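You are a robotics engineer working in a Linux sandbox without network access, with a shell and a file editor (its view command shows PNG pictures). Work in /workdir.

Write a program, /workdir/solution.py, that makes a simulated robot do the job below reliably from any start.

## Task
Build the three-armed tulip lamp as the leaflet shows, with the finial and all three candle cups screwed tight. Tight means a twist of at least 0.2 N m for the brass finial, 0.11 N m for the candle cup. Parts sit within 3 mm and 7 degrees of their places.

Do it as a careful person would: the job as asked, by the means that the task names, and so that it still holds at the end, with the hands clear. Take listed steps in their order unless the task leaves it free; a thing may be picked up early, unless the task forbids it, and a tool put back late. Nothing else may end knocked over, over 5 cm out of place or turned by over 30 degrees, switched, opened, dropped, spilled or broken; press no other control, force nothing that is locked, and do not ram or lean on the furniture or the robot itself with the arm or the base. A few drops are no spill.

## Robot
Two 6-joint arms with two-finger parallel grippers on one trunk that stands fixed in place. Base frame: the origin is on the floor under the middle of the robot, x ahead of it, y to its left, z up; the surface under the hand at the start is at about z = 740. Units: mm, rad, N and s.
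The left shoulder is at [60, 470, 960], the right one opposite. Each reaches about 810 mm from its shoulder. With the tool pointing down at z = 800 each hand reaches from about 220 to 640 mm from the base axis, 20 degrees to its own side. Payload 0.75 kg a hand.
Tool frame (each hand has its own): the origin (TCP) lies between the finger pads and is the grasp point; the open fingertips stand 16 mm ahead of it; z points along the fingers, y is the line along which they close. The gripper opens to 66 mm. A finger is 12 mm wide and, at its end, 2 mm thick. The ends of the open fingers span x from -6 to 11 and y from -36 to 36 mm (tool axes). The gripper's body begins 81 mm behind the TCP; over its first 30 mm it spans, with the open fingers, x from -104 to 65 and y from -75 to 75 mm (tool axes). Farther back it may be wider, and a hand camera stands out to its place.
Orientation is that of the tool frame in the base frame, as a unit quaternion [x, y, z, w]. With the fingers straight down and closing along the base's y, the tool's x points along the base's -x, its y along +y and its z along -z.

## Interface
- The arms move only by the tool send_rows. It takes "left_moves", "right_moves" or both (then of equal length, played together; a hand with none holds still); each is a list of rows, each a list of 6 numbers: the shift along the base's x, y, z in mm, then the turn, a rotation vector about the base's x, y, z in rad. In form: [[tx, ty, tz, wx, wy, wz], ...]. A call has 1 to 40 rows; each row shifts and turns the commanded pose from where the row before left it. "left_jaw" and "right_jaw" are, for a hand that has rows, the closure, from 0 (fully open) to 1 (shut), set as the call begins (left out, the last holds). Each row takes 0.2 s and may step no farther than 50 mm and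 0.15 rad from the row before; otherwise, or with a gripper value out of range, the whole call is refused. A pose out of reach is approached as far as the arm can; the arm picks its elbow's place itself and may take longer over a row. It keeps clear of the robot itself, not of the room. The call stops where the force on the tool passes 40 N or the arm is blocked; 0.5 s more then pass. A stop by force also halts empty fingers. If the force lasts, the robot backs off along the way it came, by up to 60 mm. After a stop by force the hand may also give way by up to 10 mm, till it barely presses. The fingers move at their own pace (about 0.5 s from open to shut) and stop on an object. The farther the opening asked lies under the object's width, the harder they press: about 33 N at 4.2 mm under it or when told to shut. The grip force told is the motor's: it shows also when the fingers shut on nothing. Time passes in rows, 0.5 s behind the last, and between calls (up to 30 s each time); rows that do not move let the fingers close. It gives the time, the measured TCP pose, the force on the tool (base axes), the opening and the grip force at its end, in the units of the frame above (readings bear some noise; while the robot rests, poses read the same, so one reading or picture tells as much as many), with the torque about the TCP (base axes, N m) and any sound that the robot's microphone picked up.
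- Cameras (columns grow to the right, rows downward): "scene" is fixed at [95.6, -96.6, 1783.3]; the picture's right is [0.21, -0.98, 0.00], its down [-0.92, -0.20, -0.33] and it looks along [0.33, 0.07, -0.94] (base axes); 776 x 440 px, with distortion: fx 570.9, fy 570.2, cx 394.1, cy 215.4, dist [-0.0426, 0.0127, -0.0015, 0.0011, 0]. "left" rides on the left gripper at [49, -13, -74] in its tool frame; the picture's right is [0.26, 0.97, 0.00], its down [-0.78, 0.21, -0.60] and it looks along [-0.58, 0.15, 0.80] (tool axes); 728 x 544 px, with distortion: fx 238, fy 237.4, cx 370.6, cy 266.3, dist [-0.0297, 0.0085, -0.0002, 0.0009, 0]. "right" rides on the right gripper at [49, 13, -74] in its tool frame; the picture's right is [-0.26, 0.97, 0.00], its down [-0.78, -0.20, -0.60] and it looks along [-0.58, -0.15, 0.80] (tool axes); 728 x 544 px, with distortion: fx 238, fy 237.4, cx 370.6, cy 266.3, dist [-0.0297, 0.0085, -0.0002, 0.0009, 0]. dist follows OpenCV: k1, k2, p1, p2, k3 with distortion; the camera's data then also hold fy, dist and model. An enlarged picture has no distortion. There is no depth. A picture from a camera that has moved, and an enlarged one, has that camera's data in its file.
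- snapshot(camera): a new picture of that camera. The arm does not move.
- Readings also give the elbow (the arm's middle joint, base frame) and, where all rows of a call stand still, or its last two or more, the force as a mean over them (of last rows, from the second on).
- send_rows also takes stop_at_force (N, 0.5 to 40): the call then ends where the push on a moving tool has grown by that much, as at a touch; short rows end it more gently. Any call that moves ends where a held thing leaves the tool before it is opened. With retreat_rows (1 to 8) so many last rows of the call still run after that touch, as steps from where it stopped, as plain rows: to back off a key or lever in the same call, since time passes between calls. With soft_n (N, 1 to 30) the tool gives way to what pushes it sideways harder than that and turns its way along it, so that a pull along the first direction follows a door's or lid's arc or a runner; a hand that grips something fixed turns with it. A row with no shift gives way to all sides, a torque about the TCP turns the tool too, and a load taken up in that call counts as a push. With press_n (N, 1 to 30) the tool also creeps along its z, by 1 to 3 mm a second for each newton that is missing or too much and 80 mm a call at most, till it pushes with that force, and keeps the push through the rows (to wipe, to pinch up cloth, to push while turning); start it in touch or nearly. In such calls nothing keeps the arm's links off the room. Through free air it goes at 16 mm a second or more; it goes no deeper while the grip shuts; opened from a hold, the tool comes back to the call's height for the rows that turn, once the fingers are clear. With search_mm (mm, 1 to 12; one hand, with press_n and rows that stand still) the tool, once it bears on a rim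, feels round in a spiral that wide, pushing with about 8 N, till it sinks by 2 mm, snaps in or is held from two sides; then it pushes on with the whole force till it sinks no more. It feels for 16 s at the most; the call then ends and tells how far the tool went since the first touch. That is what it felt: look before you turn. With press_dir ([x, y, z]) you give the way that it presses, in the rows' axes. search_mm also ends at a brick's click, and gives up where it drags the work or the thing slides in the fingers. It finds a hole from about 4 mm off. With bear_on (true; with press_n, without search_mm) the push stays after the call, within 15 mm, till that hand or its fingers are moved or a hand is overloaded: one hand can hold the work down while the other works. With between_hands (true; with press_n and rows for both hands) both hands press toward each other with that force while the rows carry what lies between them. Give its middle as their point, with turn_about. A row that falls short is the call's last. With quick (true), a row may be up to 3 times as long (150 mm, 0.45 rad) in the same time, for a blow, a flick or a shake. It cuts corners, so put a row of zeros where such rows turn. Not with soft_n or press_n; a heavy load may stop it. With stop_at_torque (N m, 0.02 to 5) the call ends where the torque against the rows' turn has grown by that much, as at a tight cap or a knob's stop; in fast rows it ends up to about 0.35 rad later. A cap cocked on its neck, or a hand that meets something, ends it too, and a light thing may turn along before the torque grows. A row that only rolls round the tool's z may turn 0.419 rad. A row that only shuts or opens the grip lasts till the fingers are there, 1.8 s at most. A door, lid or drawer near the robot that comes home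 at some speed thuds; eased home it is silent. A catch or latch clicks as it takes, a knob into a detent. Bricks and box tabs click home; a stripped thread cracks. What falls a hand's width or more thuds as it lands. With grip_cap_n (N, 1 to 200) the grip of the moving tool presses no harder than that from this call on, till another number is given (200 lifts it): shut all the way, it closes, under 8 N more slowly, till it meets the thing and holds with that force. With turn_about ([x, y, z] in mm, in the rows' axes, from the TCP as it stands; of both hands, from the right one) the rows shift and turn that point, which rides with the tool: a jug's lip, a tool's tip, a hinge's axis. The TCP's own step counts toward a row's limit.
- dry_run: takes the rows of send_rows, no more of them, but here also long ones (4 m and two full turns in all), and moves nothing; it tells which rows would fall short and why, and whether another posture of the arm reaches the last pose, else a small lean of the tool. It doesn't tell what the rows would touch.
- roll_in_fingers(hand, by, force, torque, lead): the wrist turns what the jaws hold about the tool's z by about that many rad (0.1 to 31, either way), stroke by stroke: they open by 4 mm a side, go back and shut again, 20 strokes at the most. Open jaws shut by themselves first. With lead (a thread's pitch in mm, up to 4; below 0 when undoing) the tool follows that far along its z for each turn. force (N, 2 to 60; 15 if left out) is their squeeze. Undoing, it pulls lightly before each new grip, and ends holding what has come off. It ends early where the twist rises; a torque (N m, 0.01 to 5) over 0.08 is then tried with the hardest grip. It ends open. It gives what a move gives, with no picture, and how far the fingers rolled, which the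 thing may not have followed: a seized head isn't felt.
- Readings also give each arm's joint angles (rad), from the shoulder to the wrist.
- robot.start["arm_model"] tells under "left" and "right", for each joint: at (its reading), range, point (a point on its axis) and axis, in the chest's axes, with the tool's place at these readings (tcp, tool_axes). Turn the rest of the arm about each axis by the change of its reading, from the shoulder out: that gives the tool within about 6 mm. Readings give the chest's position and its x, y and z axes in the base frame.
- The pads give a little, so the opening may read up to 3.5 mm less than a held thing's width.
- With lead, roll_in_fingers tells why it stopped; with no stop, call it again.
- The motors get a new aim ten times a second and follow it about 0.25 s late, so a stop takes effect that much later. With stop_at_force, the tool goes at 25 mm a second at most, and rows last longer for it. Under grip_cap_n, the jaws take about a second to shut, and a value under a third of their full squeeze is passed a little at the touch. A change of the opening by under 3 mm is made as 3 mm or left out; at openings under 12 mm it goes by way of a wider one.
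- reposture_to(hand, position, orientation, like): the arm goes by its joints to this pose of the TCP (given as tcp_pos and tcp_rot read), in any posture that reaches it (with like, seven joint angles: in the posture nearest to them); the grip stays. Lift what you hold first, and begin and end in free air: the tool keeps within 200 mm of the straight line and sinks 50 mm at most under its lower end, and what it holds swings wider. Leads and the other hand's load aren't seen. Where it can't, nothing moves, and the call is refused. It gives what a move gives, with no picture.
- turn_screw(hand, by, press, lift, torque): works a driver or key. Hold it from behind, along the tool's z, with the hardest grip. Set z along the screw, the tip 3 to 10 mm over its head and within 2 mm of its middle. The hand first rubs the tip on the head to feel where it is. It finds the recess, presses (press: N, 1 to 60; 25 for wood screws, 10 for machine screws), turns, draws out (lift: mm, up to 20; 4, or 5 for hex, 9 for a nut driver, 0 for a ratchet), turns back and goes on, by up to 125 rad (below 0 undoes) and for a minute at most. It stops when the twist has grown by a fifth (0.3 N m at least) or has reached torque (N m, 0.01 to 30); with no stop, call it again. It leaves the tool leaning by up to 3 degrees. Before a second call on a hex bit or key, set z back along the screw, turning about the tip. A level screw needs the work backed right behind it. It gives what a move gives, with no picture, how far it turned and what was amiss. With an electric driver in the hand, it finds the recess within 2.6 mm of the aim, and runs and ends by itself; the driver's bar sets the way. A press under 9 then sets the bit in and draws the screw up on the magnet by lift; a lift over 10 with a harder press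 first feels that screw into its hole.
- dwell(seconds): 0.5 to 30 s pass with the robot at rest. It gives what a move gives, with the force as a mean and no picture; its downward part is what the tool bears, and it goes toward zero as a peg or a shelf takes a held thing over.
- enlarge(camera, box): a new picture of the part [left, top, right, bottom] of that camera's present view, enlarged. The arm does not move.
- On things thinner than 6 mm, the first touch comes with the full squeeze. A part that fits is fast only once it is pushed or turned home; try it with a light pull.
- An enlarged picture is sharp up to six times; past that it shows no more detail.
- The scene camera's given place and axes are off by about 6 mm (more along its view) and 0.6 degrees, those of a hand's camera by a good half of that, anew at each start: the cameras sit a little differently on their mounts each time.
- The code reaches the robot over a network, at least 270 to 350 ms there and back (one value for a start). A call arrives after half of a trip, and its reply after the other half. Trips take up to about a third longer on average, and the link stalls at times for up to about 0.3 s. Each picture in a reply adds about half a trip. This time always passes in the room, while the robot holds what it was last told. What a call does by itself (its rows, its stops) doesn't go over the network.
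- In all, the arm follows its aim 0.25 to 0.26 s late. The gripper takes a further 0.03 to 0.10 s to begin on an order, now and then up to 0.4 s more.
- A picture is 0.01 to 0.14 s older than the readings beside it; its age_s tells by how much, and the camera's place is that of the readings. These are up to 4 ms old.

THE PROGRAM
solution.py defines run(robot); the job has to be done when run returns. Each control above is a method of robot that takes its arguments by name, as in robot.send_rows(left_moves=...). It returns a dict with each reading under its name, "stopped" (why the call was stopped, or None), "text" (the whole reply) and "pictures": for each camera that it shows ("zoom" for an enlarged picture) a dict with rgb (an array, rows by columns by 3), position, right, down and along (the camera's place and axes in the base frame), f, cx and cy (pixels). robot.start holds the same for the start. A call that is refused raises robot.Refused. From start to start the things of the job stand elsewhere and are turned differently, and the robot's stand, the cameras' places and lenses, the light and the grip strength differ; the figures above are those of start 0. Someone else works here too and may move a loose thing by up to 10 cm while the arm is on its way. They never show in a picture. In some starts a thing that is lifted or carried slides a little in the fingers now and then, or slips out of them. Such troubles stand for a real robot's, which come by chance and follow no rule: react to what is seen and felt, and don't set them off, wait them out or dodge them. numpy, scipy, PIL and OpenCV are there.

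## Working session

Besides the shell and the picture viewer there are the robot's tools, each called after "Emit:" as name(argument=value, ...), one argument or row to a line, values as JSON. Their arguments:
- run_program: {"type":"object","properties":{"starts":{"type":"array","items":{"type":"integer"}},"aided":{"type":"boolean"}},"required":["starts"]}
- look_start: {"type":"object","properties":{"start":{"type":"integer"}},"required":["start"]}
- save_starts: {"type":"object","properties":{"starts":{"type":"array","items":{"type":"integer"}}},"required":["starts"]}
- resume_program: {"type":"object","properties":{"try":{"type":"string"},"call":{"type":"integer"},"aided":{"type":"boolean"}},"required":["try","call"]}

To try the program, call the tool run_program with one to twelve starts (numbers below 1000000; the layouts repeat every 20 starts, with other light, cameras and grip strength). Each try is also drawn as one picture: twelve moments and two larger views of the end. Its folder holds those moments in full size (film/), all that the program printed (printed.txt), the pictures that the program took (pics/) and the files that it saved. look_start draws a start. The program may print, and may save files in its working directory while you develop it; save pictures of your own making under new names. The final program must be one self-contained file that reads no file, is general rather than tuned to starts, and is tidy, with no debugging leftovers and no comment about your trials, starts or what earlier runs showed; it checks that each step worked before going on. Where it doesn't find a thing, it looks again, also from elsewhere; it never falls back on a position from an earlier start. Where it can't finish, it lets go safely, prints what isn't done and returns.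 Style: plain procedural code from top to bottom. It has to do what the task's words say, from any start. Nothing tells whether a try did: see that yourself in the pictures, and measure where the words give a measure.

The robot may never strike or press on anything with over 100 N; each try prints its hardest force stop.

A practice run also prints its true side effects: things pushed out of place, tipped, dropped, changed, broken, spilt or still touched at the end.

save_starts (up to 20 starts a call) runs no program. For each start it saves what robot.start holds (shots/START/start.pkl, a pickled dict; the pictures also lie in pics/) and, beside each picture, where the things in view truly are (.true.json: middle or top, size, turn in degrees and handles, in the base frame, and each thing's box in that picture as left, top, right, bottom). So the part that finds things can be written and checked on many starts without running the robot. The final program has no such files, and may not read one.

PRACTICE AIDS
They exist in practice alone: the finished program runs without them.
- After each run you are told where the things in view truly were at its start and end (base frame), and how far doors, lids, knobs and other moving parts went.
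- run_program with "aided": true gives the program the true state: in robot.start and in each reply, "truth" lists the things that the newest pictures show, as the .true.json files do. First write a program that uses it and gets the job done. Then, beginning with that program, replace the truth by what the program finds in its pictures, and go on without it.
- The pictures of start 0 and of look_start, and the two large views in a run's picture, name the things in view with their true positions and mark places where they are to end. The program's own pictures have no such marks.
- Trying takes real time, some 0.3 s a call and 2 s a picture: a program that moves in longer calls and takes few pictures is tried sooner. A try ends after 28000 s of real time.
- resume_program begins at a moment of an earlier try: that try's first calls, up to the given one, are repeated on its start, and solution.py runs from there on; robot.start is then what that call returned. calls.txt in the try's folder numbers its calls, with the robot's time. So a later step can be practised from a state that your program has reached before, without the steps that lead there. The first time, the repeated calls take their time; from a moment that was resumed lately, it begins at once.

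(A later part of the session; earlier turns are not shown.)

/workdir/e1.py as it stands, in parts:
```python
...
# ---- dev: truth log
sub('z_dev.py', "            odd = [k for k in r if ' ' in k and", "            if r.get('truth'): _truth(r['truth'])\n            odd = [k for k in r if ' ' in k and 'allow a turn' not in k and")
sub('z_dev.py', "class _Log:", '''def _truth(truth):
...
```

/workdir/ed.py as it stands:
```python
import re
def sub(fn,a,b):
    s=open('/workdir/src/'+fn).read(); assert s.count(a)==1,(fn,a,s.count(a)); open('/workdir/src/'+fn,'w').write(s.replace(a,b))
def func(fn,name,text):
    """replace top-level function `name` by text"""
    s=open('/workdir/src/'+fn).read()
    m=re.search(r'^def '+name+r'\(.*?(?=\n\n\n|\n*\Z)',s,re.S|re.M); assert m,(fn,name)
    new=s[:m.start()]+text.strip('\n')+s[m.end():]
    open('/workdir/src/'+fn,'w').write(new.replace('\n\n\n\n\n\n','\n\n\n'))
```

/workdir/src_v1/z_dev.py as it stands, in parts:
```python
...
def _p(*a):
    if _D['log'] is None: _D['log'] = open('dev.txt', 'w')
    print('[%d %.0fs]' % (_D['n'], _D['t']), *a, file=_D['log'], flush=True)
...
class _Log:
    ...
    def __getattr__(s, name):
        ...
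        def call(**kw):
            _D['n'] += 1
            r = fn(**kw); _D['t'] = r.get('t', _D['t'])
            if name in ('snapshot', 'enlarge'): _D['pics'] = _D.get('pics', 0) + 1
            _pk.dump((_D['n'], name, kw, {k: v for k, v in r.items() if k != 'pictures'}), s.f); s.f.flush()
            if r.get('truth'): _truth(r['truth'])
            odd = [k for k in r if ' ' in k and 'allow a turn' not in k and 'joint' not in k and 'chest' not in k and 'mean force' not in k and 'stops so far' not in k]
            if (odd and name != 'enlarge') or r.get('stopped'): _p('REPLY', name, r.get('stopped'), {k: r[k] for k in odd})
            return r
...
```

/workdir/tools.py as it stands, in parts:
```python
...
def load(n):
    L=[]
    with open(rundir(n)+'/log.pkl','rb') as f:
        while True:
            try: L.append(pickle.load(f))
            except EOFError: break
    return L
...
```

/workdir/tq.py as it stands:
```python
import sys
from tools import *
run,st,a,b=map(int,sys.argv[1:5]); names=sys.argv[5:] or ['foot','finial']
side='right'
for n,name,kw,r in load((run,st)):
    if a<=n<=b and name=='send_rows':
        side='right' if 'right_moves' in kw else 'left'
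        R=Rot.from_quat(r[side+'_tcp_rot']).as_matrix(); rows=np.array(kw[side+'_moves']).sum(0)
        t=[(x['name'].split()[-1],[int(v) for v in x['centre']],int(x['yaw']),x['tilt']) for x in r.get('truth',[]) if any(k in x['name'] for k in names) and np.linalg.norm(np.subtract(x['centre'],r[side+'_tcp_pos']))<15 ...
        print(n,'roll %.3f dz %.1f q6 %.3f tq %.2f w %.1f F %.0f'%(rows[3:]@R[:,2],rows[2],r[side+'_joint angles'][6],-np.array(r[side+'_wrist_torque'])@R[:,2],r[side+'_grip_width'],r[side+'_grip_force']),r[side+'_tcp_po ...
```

View /workdir/runs/020_start0/film.png

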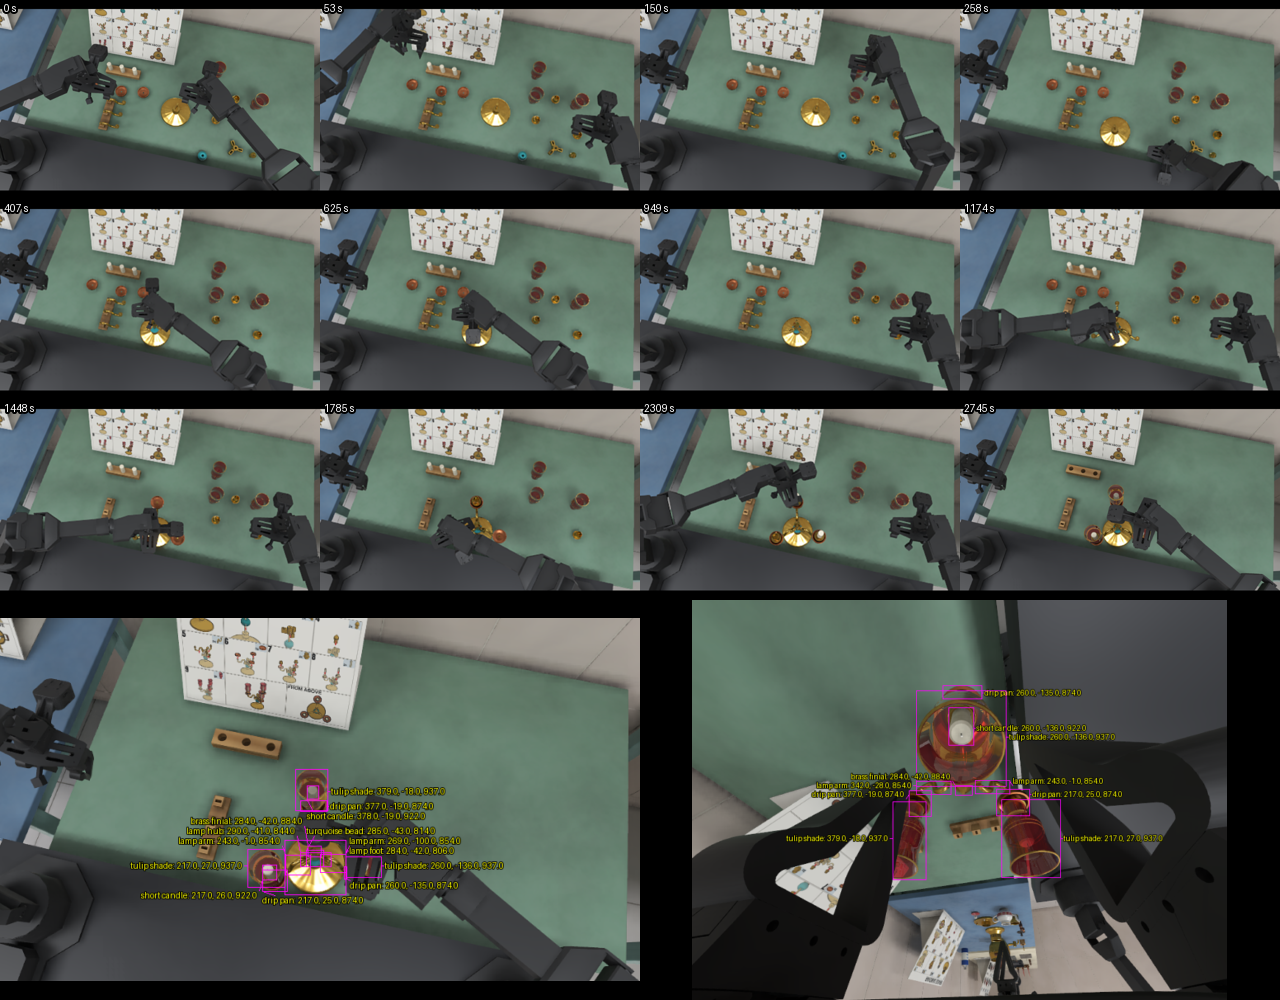

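```bash
cd /workdir; for s in 0 3; do echo == $s; grep -E "REACHED|TIGHTEN|BUILT|TROUBLE" runs/020_start$s/dev.txt | cut -c1-170; done
```

```text
== 0
[143 336s] REACHED bead 0 -1.1 (0.79 1.17 -0.46)(11 2 -2350)
[150 345s] BUILT bead 0 (0.09 0.71 0.05)(1 0 -0)
[189 430s] REACHED hub 0 0.2 (0.76 0.77 0.31)(8 5 2)
[196 440s] BUILT hub 0 (0.28 0.56 -0.01)(1 0 -3)
[228 510s] REACHED finial 0 9.0 (0.40 0.26 9.13)(2 6 -3140)
[240 535s] REACHED finial 0 9.1 (0.41 0.07 9.55)(-6 9 -3141)
[260 575s] REACHED finial 0 9.7 (0.93 1.00 9.54)(2 14 -3141)
[272 599s] REACHED finial 0 8.8 (0.62 0.13 9.25)(-5 4 -3139)
[284 621s] REACHED finial 0 10.0 (0.88 0.00 9.75)(0 11 -3139)
[285 624s] TROUBLE the finial does not go into its place
[340 733s] REACHED finial 0 8.9 (0.42 0.38 8.80)(-2 -5 2619)
[431 931s] TIGHTEN (0.00 0.00 0.12 0.14 0.15 0.18 0.20 0.21 0.29 0.23 0.25 0.33) turned 0.250
[439 940s] BUILT finial 0 (0.07 0.48 0.80)(2 6 0)
[482 1034s] REACHED arm 2 0.8 (0.41 0.10 1.19)(-4 6 0)
[489 1044s] BUILT arm 2 (0.30 0.04 0.09)(-4 0 -0)
[523 1114s] REACHED arm 0 0.6 (0.01 -0.59 0.74)(-7 6 -6)
[530 1123s] BUILT arm 0 (0.21 0.22 0.03)(1 7 -1)
[572 1211s] REACHED arm 1 0.5 (-0.35 0.24 1.11)(4 9 4)
[579 1220s] BUILT arm 1 (0.16 0.24 -0.02)(8 -1 1)
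[620 1309s] REACHED pan 2 -2.0 (1.61 0.77 -1.19)(16 27 1569)
[627 1318s] BUILT pan 2 (0.62 0.17 0.16)(-1 1 -0)
[664 1394s] REACHED pan 0 -2.4 (0.09 -1.75 -1.65)(4 29 -266)
[671 1403s] BUILT pan 0 (0.01 -0.29 0.03)(0 2 -0)
[704 1473s] REACHED pan 1 -3.4 (-0.97 0.91 -2.79)(-10 13 -2356)
[711 1481s] BUILT pan 1 (-0.41 0.15 0.10)(-0 1 -0)
[752 1573s] REACHED cup 0 -0.2 (1.35 0.51 0.96)(54 5 2616)
[807 1694s] TIGHTEN (0.00 0.00 0.13 0.15 0.10 0.01 0.11 0.16 0.21) turned 0.195
[815 1704s] BUILT cup 0 (0.44 0.18 1.28)(2 8 1)
[848 1774s] REACHED cup 1 2.2 (1.42 -1.23 2.49)(11 20 1312)
[899 1884s] TIGHTEN (0.00 0.00 0.06 0.18 0.17) turned 0.040
[907 1893s] BUILT cup 1 (0.21 -0.09 0.16)(1 1 0)
[941 1973s] REACHED cup 2 2.1 (0.65 0.85 2.42)(1 10 261)
[994 2086s] TIGHTEN (0.00 0.00 -0.04 -0.01 0.05 0.10 0.13 0.19 0.18) turned 0.169
[1002 2096s] BUILT cup 2 (0.72 0.16 -0.10)(-3 10 0)
[1038 2175s] REACHED candle 2 -0.8 (0.93 0.44 -0.46)(2 -9 524)
[1045 2185s] BUILT candle 2 (-0.00 0.05 0.06)(-5 2 -0)
[1081 2260s] REACHED candle 0 -2.7 (2.25 -3.88 -2.09)(-9 -11 -1304)
[1097 2292s] REACHED candle 0 -1.5 (0.28 -1.82 -1.23)(-7 -6 -1308)
[1104 2302s] BUILT candle 0 (-0.10 -0.11 0.26)(4 -1 0)
[1144 2387s] REACHED candle 1 -4.3 (-2.02 2.29 -1.68)(-38 31 -2612)
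[1151 2397s] BUILT candle 1 (-0.10 -0.03 0.12)(0 3 0)
[1197 2501s] REACHED shade 0 -2.3 (-0.36 -0.17 -0.49)(-3 26 260)
[1204 2510s] BUILT shade 0 (-0.08 0.49 0.07)(-4 6 -0)
[1251 2612s] REACHED shade 1 -1.8 (0.58 -0.12 0.24)(-9 17 -1311)
[1258 2621s] BUILT shade 1 (0.21 0.02 0.06)(7 1 0)
[1309 2733s] REACHED shade 2 -5.5 (0.78 0.26 -0.17)(-2 -13 -2882)
[1316 2742s] BUILT shade 2 (0.21 0.13 0.03)(-2 -2 -0)
== 3
[155 323s] REACHED bead 0 -0.3 (0.52 1.35 -1.06)(-3 18 -1569)
[162 332s] BUILT bead 0 (-0.05 0.70 0.05)(1 1 -0)
[210 433s] REACHED hub 0 -1.7 (0.44 0.63 -1.46)(7 2 3)
[217 443s] BUILT hub 0 (-0.05 0.60 -0.08)(-0 1 6)
[259 517s] REACHED finial 0 7.8 (0.12 0.25 7.86)(-2 -1 -2619)
[348 713s] TIGHTEN (0.00 0.00 0.18 0.25 0.28 0.30) turned 0.099
[356 722s] BUILT finial 0 (0.01 0.16 0.36)(-1 0 0)
[388 789s] REACHED arm 2 17.0 (1.88 1.53 19.59)(16 123 -2)
[407 828s] REACHED arm 2 -0.2 (1.26 0.45 -0.69)(-5 2 -4)
[414 840s] BUILT arm 2 (0.24 -0.08 0.05)(-7 5 -2)
[453 917s] REACHED arm 0 -0.5 (0.31 -0.60 -0.74)(-1 1 -0)
[460 927s] BUILT arm 0 (0.11 -0.04 -0.02)(6 3 -5)
[504 1004s] REACHED arm 1 0.0 (-0.49 0.26 0.22)(-3 -3 5)
[511 1014s] BUILT arm 1 (-0.11 0.16 -0.04)(-3 -3 -4)
[547 1093s] REACHED pan 2 -0.7 (0.51 0.71 -0.98)(1 -12 523)
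[554 1102s] BUILT pan 2 (0.48 0.14 0.11)(1 1 0)
[595 1184s] REACHED pan 0 -2.4 (1.12 -0.93 -2.34)(-14 35 -783)
[602 1192s] BUILT pan 0 (-0.46 0.09 -0.13)(-0 1 -0)
[622 1230s] TROUBLE the pan has slipped out of the fingers
[663 1306s] REACHED pan 1 -2.8 (0.26 0.66 -2.83)(-17 12 -2354)
[670 1314s] BUILT pan 1 (-0.43 0.24 0.05)(-0 1 0)
[708 1402s] REACHED cup 0 0.3 (1.00 0.82 1.04)(58 -3 3140)
[758 1521s] TIGHTEN (0.00 0.00 0.22 0.22) turned 0.021
[766 1531s] BUILT cup 0 (0.10 -0.04 0.76)(-0 2 -0)
[799 1600s] REACHED cup 1 0.1 (1.70 -1.26 1.21)(9 31 787)
[854 1722s] TIGHTEN (0.00 0.00 0.01 0.14 0.21) turned 0.058
[862 1732s] BUILT cup 1 (-0.18 -0.43 0.22)(-11 -2 -0)
[897 1816s] REACHED cup 2 0.6 (0.36 0.22 1.90)(17 16 1572)
[953 1932s] TIGHTEN (0.00 0.00 -0.02 -0.02 0.07 0.07 0.12 0.12 0.26) turned 0.184
[961 1941s] BUILT cup 2 (0.51 -0.61 0.84)(-5 11 -0)
[998 2022s] REACHED candle 2 -2.4 (2.13 1.75 -2.33)(-11 -10 2095)
[1005 2031s] BUILT candle 2 (0.00 0.11 0.13)(-3 1 -0)
[1044 2111s] REACHED candle 0 -3.3 (3.20 -1.32 -3.29)(-10 -1 -252)
[1051 2122s] BUILT candle 0 (0.02 0.01 0.07)(3 3 0)
[1087 2196s] REACHED candle 1 -5.1 (1.02 1.26 -3.61)(-4 1 -2620)
[1094 2205s] BUILT candle 1 (0.05 -0.04 -0.01)(-1 1 -0)
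[1140 2307s] REACHED shade 0 -3.4 (0.73 -0.46 -1.76)(6 41 533)
[1147 2316s] BUILT shade 0 (0.25 -0.31 0.03)(-1 9 -0)
[1197 2424s] REACHED shade 1 -3.0 (0.96 0.07 -0.68)(1 18 -1306)
[1204 2433s] BUILT shade 1 (0.32 -0.45 0.08)(10 1 0)
[1251 2535s] REACHED shade 2 -3.9 (0.09 -0.72 -0.29)(12 16 2878)
[1258 2544s] BUILT shade 2 (0.16 -0.33 0.06)(-1 -3 -0)
```

```bash
cd /workdir && for s in 0 3; do grep -E "STROKE" runs/020_start$s/dev.txt | awk '{printf "%s %s %s %s%s | ", $4,$5,$6,$9,$10} /False/{print ""}'; done; python3 - <<'E'
from tools import *
for st in (0,3):
    last=None
    for n,name,kw,r in load((20,st)):
        t={x['name'].split()[-1]:x for x in r.get('truth',[])}
        if n>340 and all(k in t for k in('foot','hub','finial')):
            v=tuple(int((t[k]['yaw']-t['foot']['yaw'])%360) for k in ('hub','finial'))
            if last is None or max(abs(a-b) for a,b in zip(v,last))>1: print(st,n,v,t['foot']['yaw'],t['finial']['centre'],end=' ; '); last=v
    print()
E
echo; grep -E "REACHED|TIGHTEN|BUILT|TROUBLE|REPLY" runs/020_start9/dev.txt | cut -c1-210 | tail -32
```

```text
finial True 5.39 (0.26.4) | finial True 5.39 (0.35.8) | finial True 5.39 (0.34.8) | finial True 5.39 (0.34.0) | finial True 5.39 (0.54.0) | finial True 5.40 (0.62.9) | finial True 5.39 (0.62.1) | finial False 1.90 (0.71.8) | 
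cup True 5.38 (0.32.2) | cup True 5.39 (0.51.4) | cup True 5.38 (0.60.6) | cup False 3.24 (0.60.0) | 
cup True 5.39 (0.23.8) | cup True 5.38 (0.22.8) | cup True 5.39 (0.22.2) | cup False 3.65 (0.21.1) | 
cup True 5.39 (0.23.7) | cup True 5.40 (0.22.8) | cup True 5.37 (0.21.8) | cup False 2.85 (0.21.4) | 
finial True 5.40 (0.26.4) | finial True 5.39 (0.25.8) | finial True 5.38 (0.25.0) | finial True 5.40 (0.24.0) | finial True 5.37 (0.22.9) | finial True 5.38 (0.21.6) | finial True 5.39 (0.20.6) | finial False 1.58 (0.20.2) | 
cup True 5.39 (0.23.6) | cup True 5.38 (0.22.6) | cup True 5.38 (0.21.7) | cup False 4.27 (0.21.0) | 
cup True 5.39 (0.23.7) | cup True 5.39 (0.22.4) | cup True 5.38 (0.21.5) | cup False 4.51 (0.10.7) | 
cup True 5.41 (0.13.8) | cup True 5.38 (0.22.8) | cup True 5.40 (0.21.7) | cup False 2.83 (0.21.2) | 
0 341 (331, 297) -48.0 [282.0, -39.0, 891.0] ; 0 350 (331, 350) -48.0 [282.0, -39.0, 891.0] ; 0 359 (331, 43) -48.0 [282.0, -39.0, 889.0] ; 0 368 (331, 96) -48.0 [282.0, -39.0, 888.0] ; 0 377 (332, 149) -49.0 [282.0, -39.0, 887.0] ; 0 385 (332, 202) -49.0 [282.0, -39.0, 886.0] ; 0 394 (332, 253) -49.0 [282.0, -39.0, 885.0] ; 0 403 (332, 305) -49.0 [282.0, -39.0, 884.0] ; 0 412 (332, 239) -49.0 [282.0, -39.0, 884.0] ; 0 425 (331, 237) -49.0 [282.0, -39.0, 884.0] ; 0 428 (331, 234) -49.0 [282.0, -39.0, 884.0] ; 0 431 (330, 232) -49.0 [282.0, -39.0, 884.0] ; 
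3 341 (13, 210) -88.0 [283.0, -29.0, 884.0] ; 3 347 (12, 208) -88.0 [283.0, -29.0, 884.0] ; 3 737 (14, 209) -88.0 [283.0, -29.0, 884.0] ; 3 839 (11, 207) -88.0 [283.0, -29.0, 884.0] ; 

[511 1028s] REPLY dry_run None {'left hand would fall short': "row 4 (row 4: the arm would meet the robot's body; short by 7.0 mm and 0.0 rad; no clear posture reaches the last pose from here; it does with the 
[512 1028s] REPLY dry_run None {'left hand would fall short': "row 4 (row 4: the arm would meet the robot's body; short by 20.0 mm and 0.0 rad; no clear posture reaches the last pose from here; it does with the
[513 1028s] REPLY dry_run None {'left hand would fall short': "row 4 (row 4: the arm would meet the robot's body; short by 22.0 mm and 0.017 rad; no clear posture reaches the last pose from here; it does with t
[514 1028s] REPLY dry_run None {'left hand would fall short': "row 4 (row 4: the arm would meet the robot's body; short by 9.0 mm and 0.0 rad; no clear posture reaches the last pose from here; it does with the 
[515 1028s] REPLY dry_run None {'left hand would fall short': "row 4 (row 4: the arm would meet the robot's body; short by 10.0 mm and 0.0 rad; no clear posture reaches the last pose from here; it does with the
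[516 1028s] REPLY dry_run None {'every row is in reach': ''}
[518 1036s] REPLY send_rows None {'left hand out of reach, approached as far as the arm can': "row 8 (row 8: the arm would meet the robot's body; short by 5.0 mm and 0.0 rad)"}
[519 1037s] REPLY send_rows None {'left hand out of reach, approached as far as the arm can': "row 3 (row 3: the arm would meet the robot's body; short by 4.0 mm and 0.0 rad)"}
[524 1043s] REPLY dry_run None {'every row is in reach': ''}
[558 1114s] REACHED arm 2 0.6 (-0.51 -0.00 0.89)(1 6 2)
[565 1123s] BUILT arm 2 (0.19 0.02 0.01)(1 -3 -5)
[567 1126s] REPLY dry_run None {'every row is in reach': ''}
[568 1126s] REPLY dry_run None {'every row is in reach': ''}
[575 1148s] REPLY dry_run None {'every row is in reach': ''}
[599 1198s] REACHED pan 0 -1.8 (2.24 0.92 -1.76)(-0 -4 520)
[606 1206s] BUILT pan 0 (0.53 -0.03 0.06)(-1 1 -0)
[608 1209s] REPLY dry_run None {'every row is in reach': ''}
[609 1209s] REPLY dry_run None {'every row is in reach': ''}
[616 1225s] REPLY dry_run None {'every row is in reach': ''}
[646 1287s] REACHED pan 1 -3.3 (0.68 -1.58 -2.78)(31 37 783)
[653 1296s] BUILT pan 1 (-0.31 -0.17 -0.06)(0 1 -0)
[655 1299s] REPLY dry_run None {'every row is in reach': ''}
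[661 1311s] REPLY dry_run None {'every row is in reach': ''}
[685 1363s] REACHED pan 2 -1.3 (-0.18 1.30 -1.49)(-17 10 -2881)
[692 1372s] BUILT pan 2 (-0.10 0.44 0.01)(-0 1 0)
[695 1382s] REPLY dry_run None {'every row is in reach': ''}
[701 1396s] REPLY dry_run None {'every row is in reach': ''}
[724 1442s] REACHED cup 1 2.4 (0.44 1.24 2.59)(5 -4 1306)
[763 1535s] REPLY send_rows stopped in row 14 (right hand): the held thing left the tool; the commanded pose is now the measured one {'stopped in row 14 (right hand)': 'the held thing left the tool; the command
[772 1556s] TROUBLE the fingers have not closed on the cup
[780 1566s] TROUBLE the right hand can't reach [366.  -1. 985.]
[787 1573s] TROUBLE the right hand can't reach [366.  -1. 991.]
```

```bash
cd /workdir && python3 - <<'E'
from ed import *
sub('z_dev.py',"if (odd and name != 'enlarge') or r.get('stopped'): _p('REPLY', name, r.get('stopped'), {k: r[k] for k in odd})",
"if name == 'dry_run': _p('   dry', r['text'][:10], r['text'][25:100])\n            elif r.get('stopped') and 'torque grew' not in r['stopped']: _p('REPLY', r['stopped'][:75])\n            elif odd and name != 'enlarge' and not r.get('stopped'): _p('REPLY', str({k[:20]: r[k] for k in odd})[:130])")
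E
grep -E "REACHED|TIGHTEN|BUILT|TROUBLE|REPLY" runs/020_start9/dev.txt | grep -v dry_run | cut -c1-170 | head -24; awk -F'[][ ]' '$2>=722 && $2<=787' runs/020_start9/dev.txt | grep -E "TRUTH|STROKE|REPLY|look_at|TROUBLE" | cut -c1-130 | head -60
```

```text
[160 348s] REACHED bead 0 -2.1 (1.67 0.74 -2.09)(-4 -1 1308)
[167 357s] BUILT bead 0 (-0.08 0.37 0.05)(0 -0 -0)
[210 445s] REACHED hub 0 -2.6 (0.29 0.66 -2.29)(12 -8 -2095)
[217 455s] BUILT hub 0 (-0.67 0.55 -0.05)(-1 -2 -2096)
[267 568s] REACHED finial 0 6.7 (0.45 0.62 6.93)(1 -1 -2094)
[342 739s] REPLY send_rows stopped in row 12 (right hand): the torque grew by the amount asked; the commanded pose is now the measured one {'stopped in row 12 (right hand
[356 765s] TIGHTEN (0.00 0.00 0.24 0.21 0.28 0.34) turned 0.099
[364 774s] BUILT finial 0 (-0.17 0.14 -0.25)(-1 0 0)
[412 878s] REACHED arm 0 0.4 (-0.01 -0.09 0.08)(1 -3 1)
[419 886s] BUILT arm 0 (0.14 -0.13 0.01)(-6 7 -4)
[457 966s] REACHED arm 1 0.2 (0.51 -1.36 0.02)(-6 4 -1)
[464 975s] BUILT arm 1 (0.22 0.04 -0.00)(5 10 -2)
[476 991s] REPLY send_rows None {'left hand out of reach, approached as far as the arm can': "row 28 (row 28: the arm would meet the robot's body; short by 7.0 mm and 0.0
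[477 993s] REPLY send_rows None {'left hand out of reach, approached as far as the arm can': "row 4 (row 4: the arm would meet the robot's body; short by 4.0 mm and 0.0 r
[478 994s] REPLY send_rows None {'left hand out of reach, approached as far as the arm can': "row 3 (row 3: the arm would meet the robot's body; short by 6.0 mm and 0.017
[478 994s] TROUBLE the left hand is blocked
[497 1013s] REPLY send_rows None {'left hand out of reach, approached as far as the arm can': "row 8 (row 8: the arm would meet the robot's body; short by 7.0 mm and 0.0 
[498 1015s] REPLY send_rows None {'left hand out of reach, approached as far as the arm can': "row 4 (row 4: the arm would meet the robot's body; short by 6.0 mm and 0.0 
[499 1016s] REPLY send_rows None {'left hand out of reach, approached as far as the arm can': "row 3 (row 3: the arm would meet the robot's body; short by 4.0 mm and 0.0 
[499 1016s] TROUBLE the left hand is blocked
[518 1036s] REPLY send_rows None {'left hand out of reach, approached as far as the arm can': "row 8 (row 8: the arm would meet the robot's body; short by 5.0 mm and 0.0 
[519 1037s] REPLY send_rows None {'left hand out of reach, approached as far as the arm can': "row 3 (row 3: the arm would meet the robot's body; short by 4.0 mm and 0.0 
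[558 1114s] REACHED arm 2 0.6 (-0.51 -0.00 0.89)(1 6 2)
[565 1123s] BUILT arm 2 (0.19 0.02 0.01)(1 -3 -5)
[729 1449s]    fit#432 729 pan look_at_lamp z2.9 sh0.75 n277 su0.6 (0.07 0.10 -0.62)(-1 1 1)
[729 1449s]    fit#433 729 pan look_at_lamp z2.9 sh0.75 n277 su0.5 (0.07 0.10 -0.62)(-1 1 1)
[729 1449s]    fit#434 729 arm look_at_lamp z2.9 sh0.30 n74 su1.0 (0.18 0.22 0.38)(-5 0 -1)
[729 1449s]    fit#435 729 cup look_at_lamp z2.9 sh0.66 n369 su2.9 (-0.08 0.36 -1.82)(-5 8 2)
[729 1449s]    fit#436 729 cup look_at_lamp z2.9 sh0.66 n368 su0.7 (-0.07 0.36 -1.84)(-5 8 0)
[735 1466s]       TRUTH drip pan (370 -5 876) yaw 39.0 tilt 0
[735 1466s]       TRUTH lamp arm (335 -12 855) yaw 13.0 tilt 0
[735 1466s] STROKE cup True 5.39 twist 0.02 (0.3 3.7)
[739 1473s]    fit#437 739 pan look_at_lamp z3.0 sh0.74 n297 su2.3 (-0.37 -0.47 -0.01)(-1 -4 -0)
[739 1473s]    fit#438 739 pan look_at_lamp z3.0 sh0.74 n296 su0.4 (-0.38 -0.48 0.02)(-2 -3 -3)
[739 1473s]    fit#439 739 arm look_at_lamp z3.0 sh0.38 n77 su1.6 (0.30 0.70 0.93)(-4 2 -9)
[739 1473s]    fit#440 739 cup look_at_lamp z3.0 sh0.61 n374 su0.6 (-0.39 -0.05 -0.72)(-2 1 -0)
[739 1473s]    fit#441 739 cup look_at_lamp z3.0 sh0.61 n374 su0.4 (-0.39 -0.06 -0.72)(-2 1 -0)
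[743 1483s]       TRUTH drip pan (370 -3 874) yaw 41.0 tilt 1
[745 1491s] STROKE cup True 5.39 twist 0.01 (0.3 2.7)
[749 1497s]    fit#442 749 pan look_at_lamp z2.9 sh0.73 n290 su2.4 (0.12 -0.47 0.04)(0 -1 -0)
[749 1497s]    fit#443 749 pan look_at_lamp z2.9 sh0.73 n292 su0.2 (0.12 -0.48 0.05)(0 -1 -4)
[749 1497s]    fit#444 749 arm look_at_lamp z2.9 sh0.33 n74 su1.7 (0.40 0.69 1.09)(-3 2 -10)
[749 1497s]    fit#445 749 cup look_at_lamp z2.9 sh0.65 n367 su1.2 (-0.24 -0.18 -0.60)(-1 3 -0)
[749 1497s]    fit#446 749 cup look_at_lamp z2.9 sh0.65 n367 su0.4 (-0.25 -0.19 -0.61)(-1 3 -0)
[754 1514s]       TRUTH drip pan (371 -6 874) yaw 38.0 tilt 1
[754 1514s] STROKE cup True 5.39 twist 0.06 (0.3 1.7)
[758 1521s]    fit#447 758 pan look_at_lamp z2.9 sh0.73 n278 su1.1 (0.11 -0.18 0.33)(-1 -2 -0)
[758 1521s]    fit#448 758 pan look_at_lamp z2.9 sh0.73 n279 su0.4 (0.11 -0.20 0.36)(-2 -2 -1)
[758 1521s]    fit#449 758 arm look_at_lamp z2.9 sh0.28 n72 su2.9 (0.05 1.71 -0.06)(0 -1 -27)
[758 1521s]    fit#450 758 cup look_at_lamp z2.9 sh0.67 n369 su1.6 (-0.20 -0.28 -0.19)(-1 2 -0)
[758 1521s]    fit#451 758 cup look_at_lamp z2.9 sh0.67 n369 su0.5 (-0.21 -0.31 -0.19)(-2 2 -0)
[763 1535s]       TRUTH lamp foot (279 -27 806) yaw -89.0 tilt 0
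[763 1535s]       TRUTH turquoise bead (278 -27 814) yaw 32.0 tilt 0
[763 1535s]       TRUTH lamp hub (275 -23 844) yaw 40.0 tilt 0
[763 1535s]       TRUTH lamp arm (240 19 854) yaw 130.0 tilt 1
[763 1535s]       TRUTH drip pan (375 -16 878) yaw 36.0 tilt 7
[763 1535s]       TRUTH lamp arm (258 -82 854) yaw -110.0 tilt 1
[763 1535s]       TRUTH drip pan (245 -117 874) yaw -172.0 tilt 1
[763 1535s]       TRUTH lamp arm (338 -19 860) yaw 9.0 tilt 7
[763 1535s]       TRUTH drip pan (217 46 874) yaw -120.0 tilt 1
[763 1535s] REPLY send_rows stopped in row 14 (right hand): the held thing left the tool; the commanded pose is now the measured o
[763 1535s] STROKE cup False 5.31 twist 0.11 (0.3 0.9)
[764 1536s]       TRUTH drip pan (376 -14 875) yaw 37.0 tilt 8
[764 1536s]       TRUTH brass finial (279 -27 884) yaw 122.0 tilt 0
[767 1541s]    fit#452 767 pan look_at_lamp z3.5 sh0.08 n344 su0.7 (-0.27 0.23 -0.84)(1 -2 0)
[767 1541s]    fit#453 767 pan look_at_lamp z3.5 sh0.18 n307 su3.0 (4.83 -7.66 -2.46)(1 -2 -59)
[767 1541s]    fit#454 767 arm look_at_lamp z3.5 sh0.15 n137 su1.7 (0.12 1.61 -0.07)(-3 1 1)
[767 1541s]    fit#455 767 arm look_at_lamp z3.5 sh0.26 n142 su2.2 (-0.46 -4.09 -0.78)(11 -3 -11)
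[767 1541s]    fit#456 767 cup look_at_lamp z3.5 sh0.07 n397 su0.6 (-0.33 0.46 -0.29)(2 -3 1)
[767 1541s]    fit#457 767 cup look_at_lamp z3.5 sh0.17 n356 su6.2 (4.81 -4.09 -10.10)(53 53 -6)
[772 1556s]       TRUTH lamp arm (243 19 854) yaw 128.0 tilt 1
[772 1556s]       TRUTH drip pan (377 -20 876) yaw 34.0 tilt 8
[772 1556s]       TRUTH lamp arm (339 -22 859) yaw 7.0 tilt 8
[772 1556s]       TRUTH drip pan (220 48 874) yaw -122.0 tilt 1
[772 1556s] TROUBLE the fingers have not closed on the cup
[773 1557s]       TRUTH drip pan (242 -116 874) yaw -174.0 tilt 1
[780 1566s] TROUBLE the right hand can't reach [366.  -1. 985.]
[787 1573s] TROUBLE the right hand can't reach [366.  -1. 991.]
```

View /workdir/runs/020_start9/film.png

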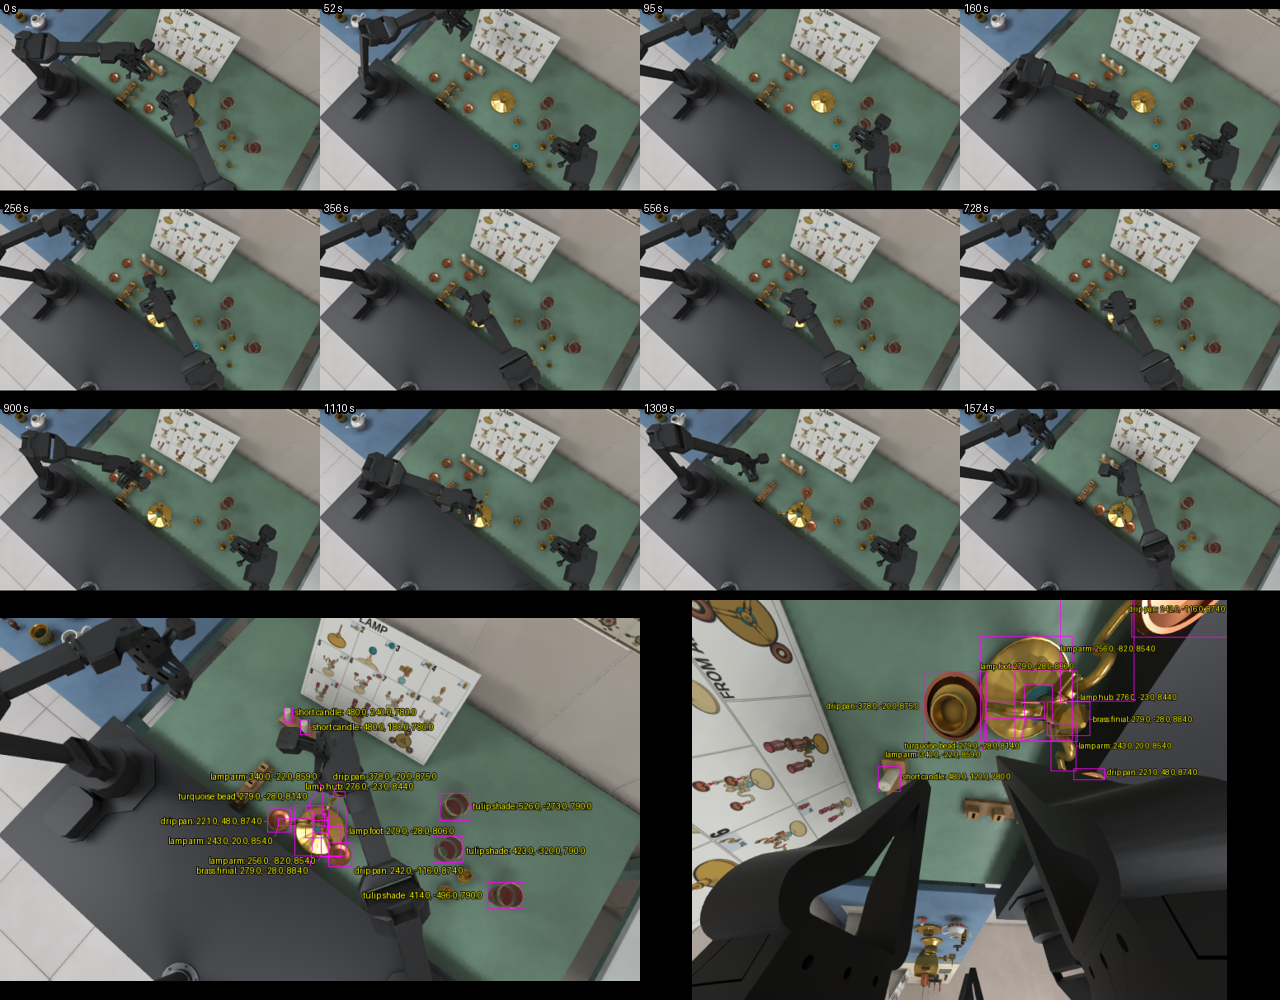

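```bash
cd /workdir && python3 tq.py 20 9 725 766 pan | cut -c1-150; awk -F'[][ ]' '$2>=758 && $2<=764' runs/020_start9/dev.txt | grep move | cut -c1-130
```

```text
725 roll 0.006 dz -3.9 q6 -2.388 tq 0.01 w 26.9 F 25 [368.5, -0.7, 906.2] ('pan', [370, -3, 873], 41, 2)
726 roll 0.000 dz 0.0 q6 -2.388 tq -0.01 w 40.2 F 0 [368.0, -1.2, 909.7] ('pan', [370, -4, 874], 40, 1)
727 roll -0.005 dz 23.7 q6 -2.388 tq 0.00 w 40.2 F 0 [368.8, 0.1, 920.7] ('pan', [370, -4, 874], 40, 1)
728 roll -0.312 dz 0.0 q6 -2.700 tq 0.01 w 40.2 F 0 [368.9, 0.2, 921.5] ('pan', [370, -4, 874], 40, 1)
730 roll 0.002 dz -20.3 q6 -2.700 tq 0.04 w 40.2 F 0 [368.7, -1.7, 919.3] ('pan', [370, -4, 874], 40, 1)
731 roll -0.001 dz -5.4 q6 -2.700 tq 0.03 w 40.2 F 0 [369.7, 2.2, 917.4] ('pan', [370, -4, 874], 40, 1)
732 roll 0.004 dz -11.2 q6 -2.702 tq 0.02 w 40.2 F 0 [368.7, -0.3, 907.2] ('pan', [370, -4, 874], 40, 1)
733 roll 0.000 dz 0.0 q6 -2.702 tq 0.00 w 26.5 F 10 [369.3, -1.3, 905.5] ('pan', [370, -4, 874], 40, 1)
734 roll -0.001 dz 21.3 q6 -2.700 tq 0.03 w 26.5 F 10 [368.8, -0.4, 906.1] ('pan', [370, -3, 874], 41, 1)
735 roll 5.392 dz 0.0 q6 2.695 tq 0.02 w 26.5 F 10 [368.6, -1.9, 906.8] ('pan', [370, -5, 876], 39, 0)
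736 roll 0.000 dz 0.0 q6 2.702 tq 0.05 w 39.8 F 0 [368.4, -1.4, 908.6] ('pan', [370, -4, 874], 40, 1)
737 roll 0.000 dz 14.7 q6 2.702 tq -0.00 w 39.8 F 0 [368.4, -1.1, 919.3] ('pan', [370, -4, 874], 40, 1)
738 roll -5.395 dz 0.0 q6 -2.695 tq -0.01 w 39.8 F 0 [369.4, -1.6, 925.3] ('pan', [370, -4, 874], 40, 1)
740 roll 0.006 dz -21.1 q6 -2.695 tq 0.01 w 39.8 F 0 [369.8, -0.6, 919.5] ('pan', [370, -4, 874], 40, 1)
741 roll 0.001 dz 13.1 q6 -2.695 tq 0.02 w 39.8 F 0 [369.3, -1.3, 912.0] ('pan', [370, -4, 874], 40, 1)
742 roll 0.000 dz -3.4 q6 -2.695 tq 0.04 w 39.8 F 0 [368.3, -0.5, 909.3] ('pan', [370, -4, 874], 40, 1)
743 roll 0.000 dz 0.0 q6 -2.695 tq 0.05 w 27.3 F 10 [368.2, -0.4, 908.9] ('pan', [370, -3, 874], 41, 1)
744 roll 0.005 dz -27.1 q6 -2.695 tq 0.01 w 27.3 F 9 [369.5, -1.7, 906.6] ('pan', [371, -4, 873], 39, 2)
745 roll 5.394 dz 0.0 q6 2.698 tq 0.01 w 26.5 F 10 [370.0, -2.5, 904.3] ('pan', [371, -4, 873], 39, 2)
746 roll 0.000 dz 0.0 q6 2.698 tq 0.00 w 39.8 F 0 [369.6, -2.5, 904.0] ('pan', [370, -5, 874], 39, 1)
747 roll -0.005 dz 35.0 q6 2.698 tq 0.05 w 39.8 F 0 [369.3, -2.3, 914.1] ('pan', [370, -5, 874], 39, 1)
748 roll -5.391 dz 0.0 q6 -2.697 tq -0.05 w 39.8 F 0 [370.1, -2.7, 917.6] ('pan', [370, -5, 874], 39, 1)
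750 roll 0.003 dz -28.6 q6 -2.695 tq 0.01 w 39.8 F 0 [369.1, -0.5, 911.6] ('pan', [370, -5, 874], 39, 1)
751 roll -0.000 dz 18.6 q6 -2.697 tq 0.00 w 39.8 F 0 [369.9, -0.7, 907.5] ('pan', [370, -5, 874], 39, 1)
752 roll 0.000 dz 0.0 q6 -2.704 tq 0.02 w 27.3 F 9 [369.4, -1.9, 908.6] ('pan', [370, -5, 875], 39, 1)
753 roll 0.004 dz -25.2 q6 -2.695 tq 0.06 w 26.9 F 10 [370.9, -0.8, 906.1] ('pan', [370, -4, 873], 40, 2)
754 roll 5.394 dz 0.0 q6 2.691 tq 0.06 w 26.5 F 10 [369.9, -2.4, 902.5] ('pan', [371, -6, 874], 38, 1)
755 roll 0.000 dz 0.0 q6 2.691 tq 0.03 w 39.8 F 0 [368.8, -1.3, 902.6] ('pan', [370, -5, 874], 39, 1)
756 roll -0.009 dz 34.3 q6 2.691 tq 0.00 w 39.8 F 0 [369.1, -0.6, 912.3] ('pan', [370, -5, 874], 39, 1)
757 roll -5.387 dz 0.0 q6 -2.700 tq -0.00 w 39.8 F 0 [370.7, 0.7, 916.8] ('pan', [370, -5, 874], 39, 1)
759 roll 0.003 dz -27.5 q6 -2.702 tq 0.01 w 39.8 F 0 [368.3, -3.4, 909.1] ('pan', [370, -5, 874], 39, 1)
760 roll 0.002 dz -4.5 q6 -2.700 tq -0.01 w 39.8 F 0 [369.4, -2.6, 903.0] ('pan', [370, -5, 874], 39, 1)
761 roll 0.000 dz 0.0 q6 -2.700 tq 0.01 w 26.9 F 10 [369.5, -2.7, 902.8] ('pan', [370, -5, 874], 39, 1)
762 roll -0.003 dz 21.8 q6 -2.698 tq 0.04 w 26.9 F 9 [368.6, -1.4, 903.7] ('pan', [370, -4, 875], 40, 0)
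763 roll 5.397 dz 0.0 q6 2.609 tq 0.11 w 0.4 F 1 [370.3, 3.3, 914.7] ('pan', [375, -16, 878], 36, 7)
764 roll 0.000 dz 0.0 q6 2.609 tq 0.03 w 40.6 F 0 [368.1, 3.7, 914.6] ('pan', [376, -14, 875], 37, 8)
765 roll -0.007 dz 40.4 q6 2.609 tq 0.06 w 40.6 F 0 [368.6, 5.1, 935.7] ('pan', [376, -14, 875], 37, 8)
766 roll -3.606 dz 0.0 q6 -0.991 tq -0.03 w 40.6 F 0 [369.9, 6.4, 956.7] ('pan', [376, -14, 875], 37, 8)
[759 1524s]   move r 2 free (368.6 -4.7 912.6) miss (0.35 1.72 2.03)(5 -6 -1) F (-13 -18 -3)
[760 1526s]   move r 2 free (368.6 -4.7 907.6) miss (-0.80 0.81 3.08)(3 -1 1) F (-0 -1 2)
[762 1530s]   move r 1 touch (368.6 -4.7 905.1) miss (-0.04 -0.35 -0.05)(0 1 0) F (16 22 0)
```

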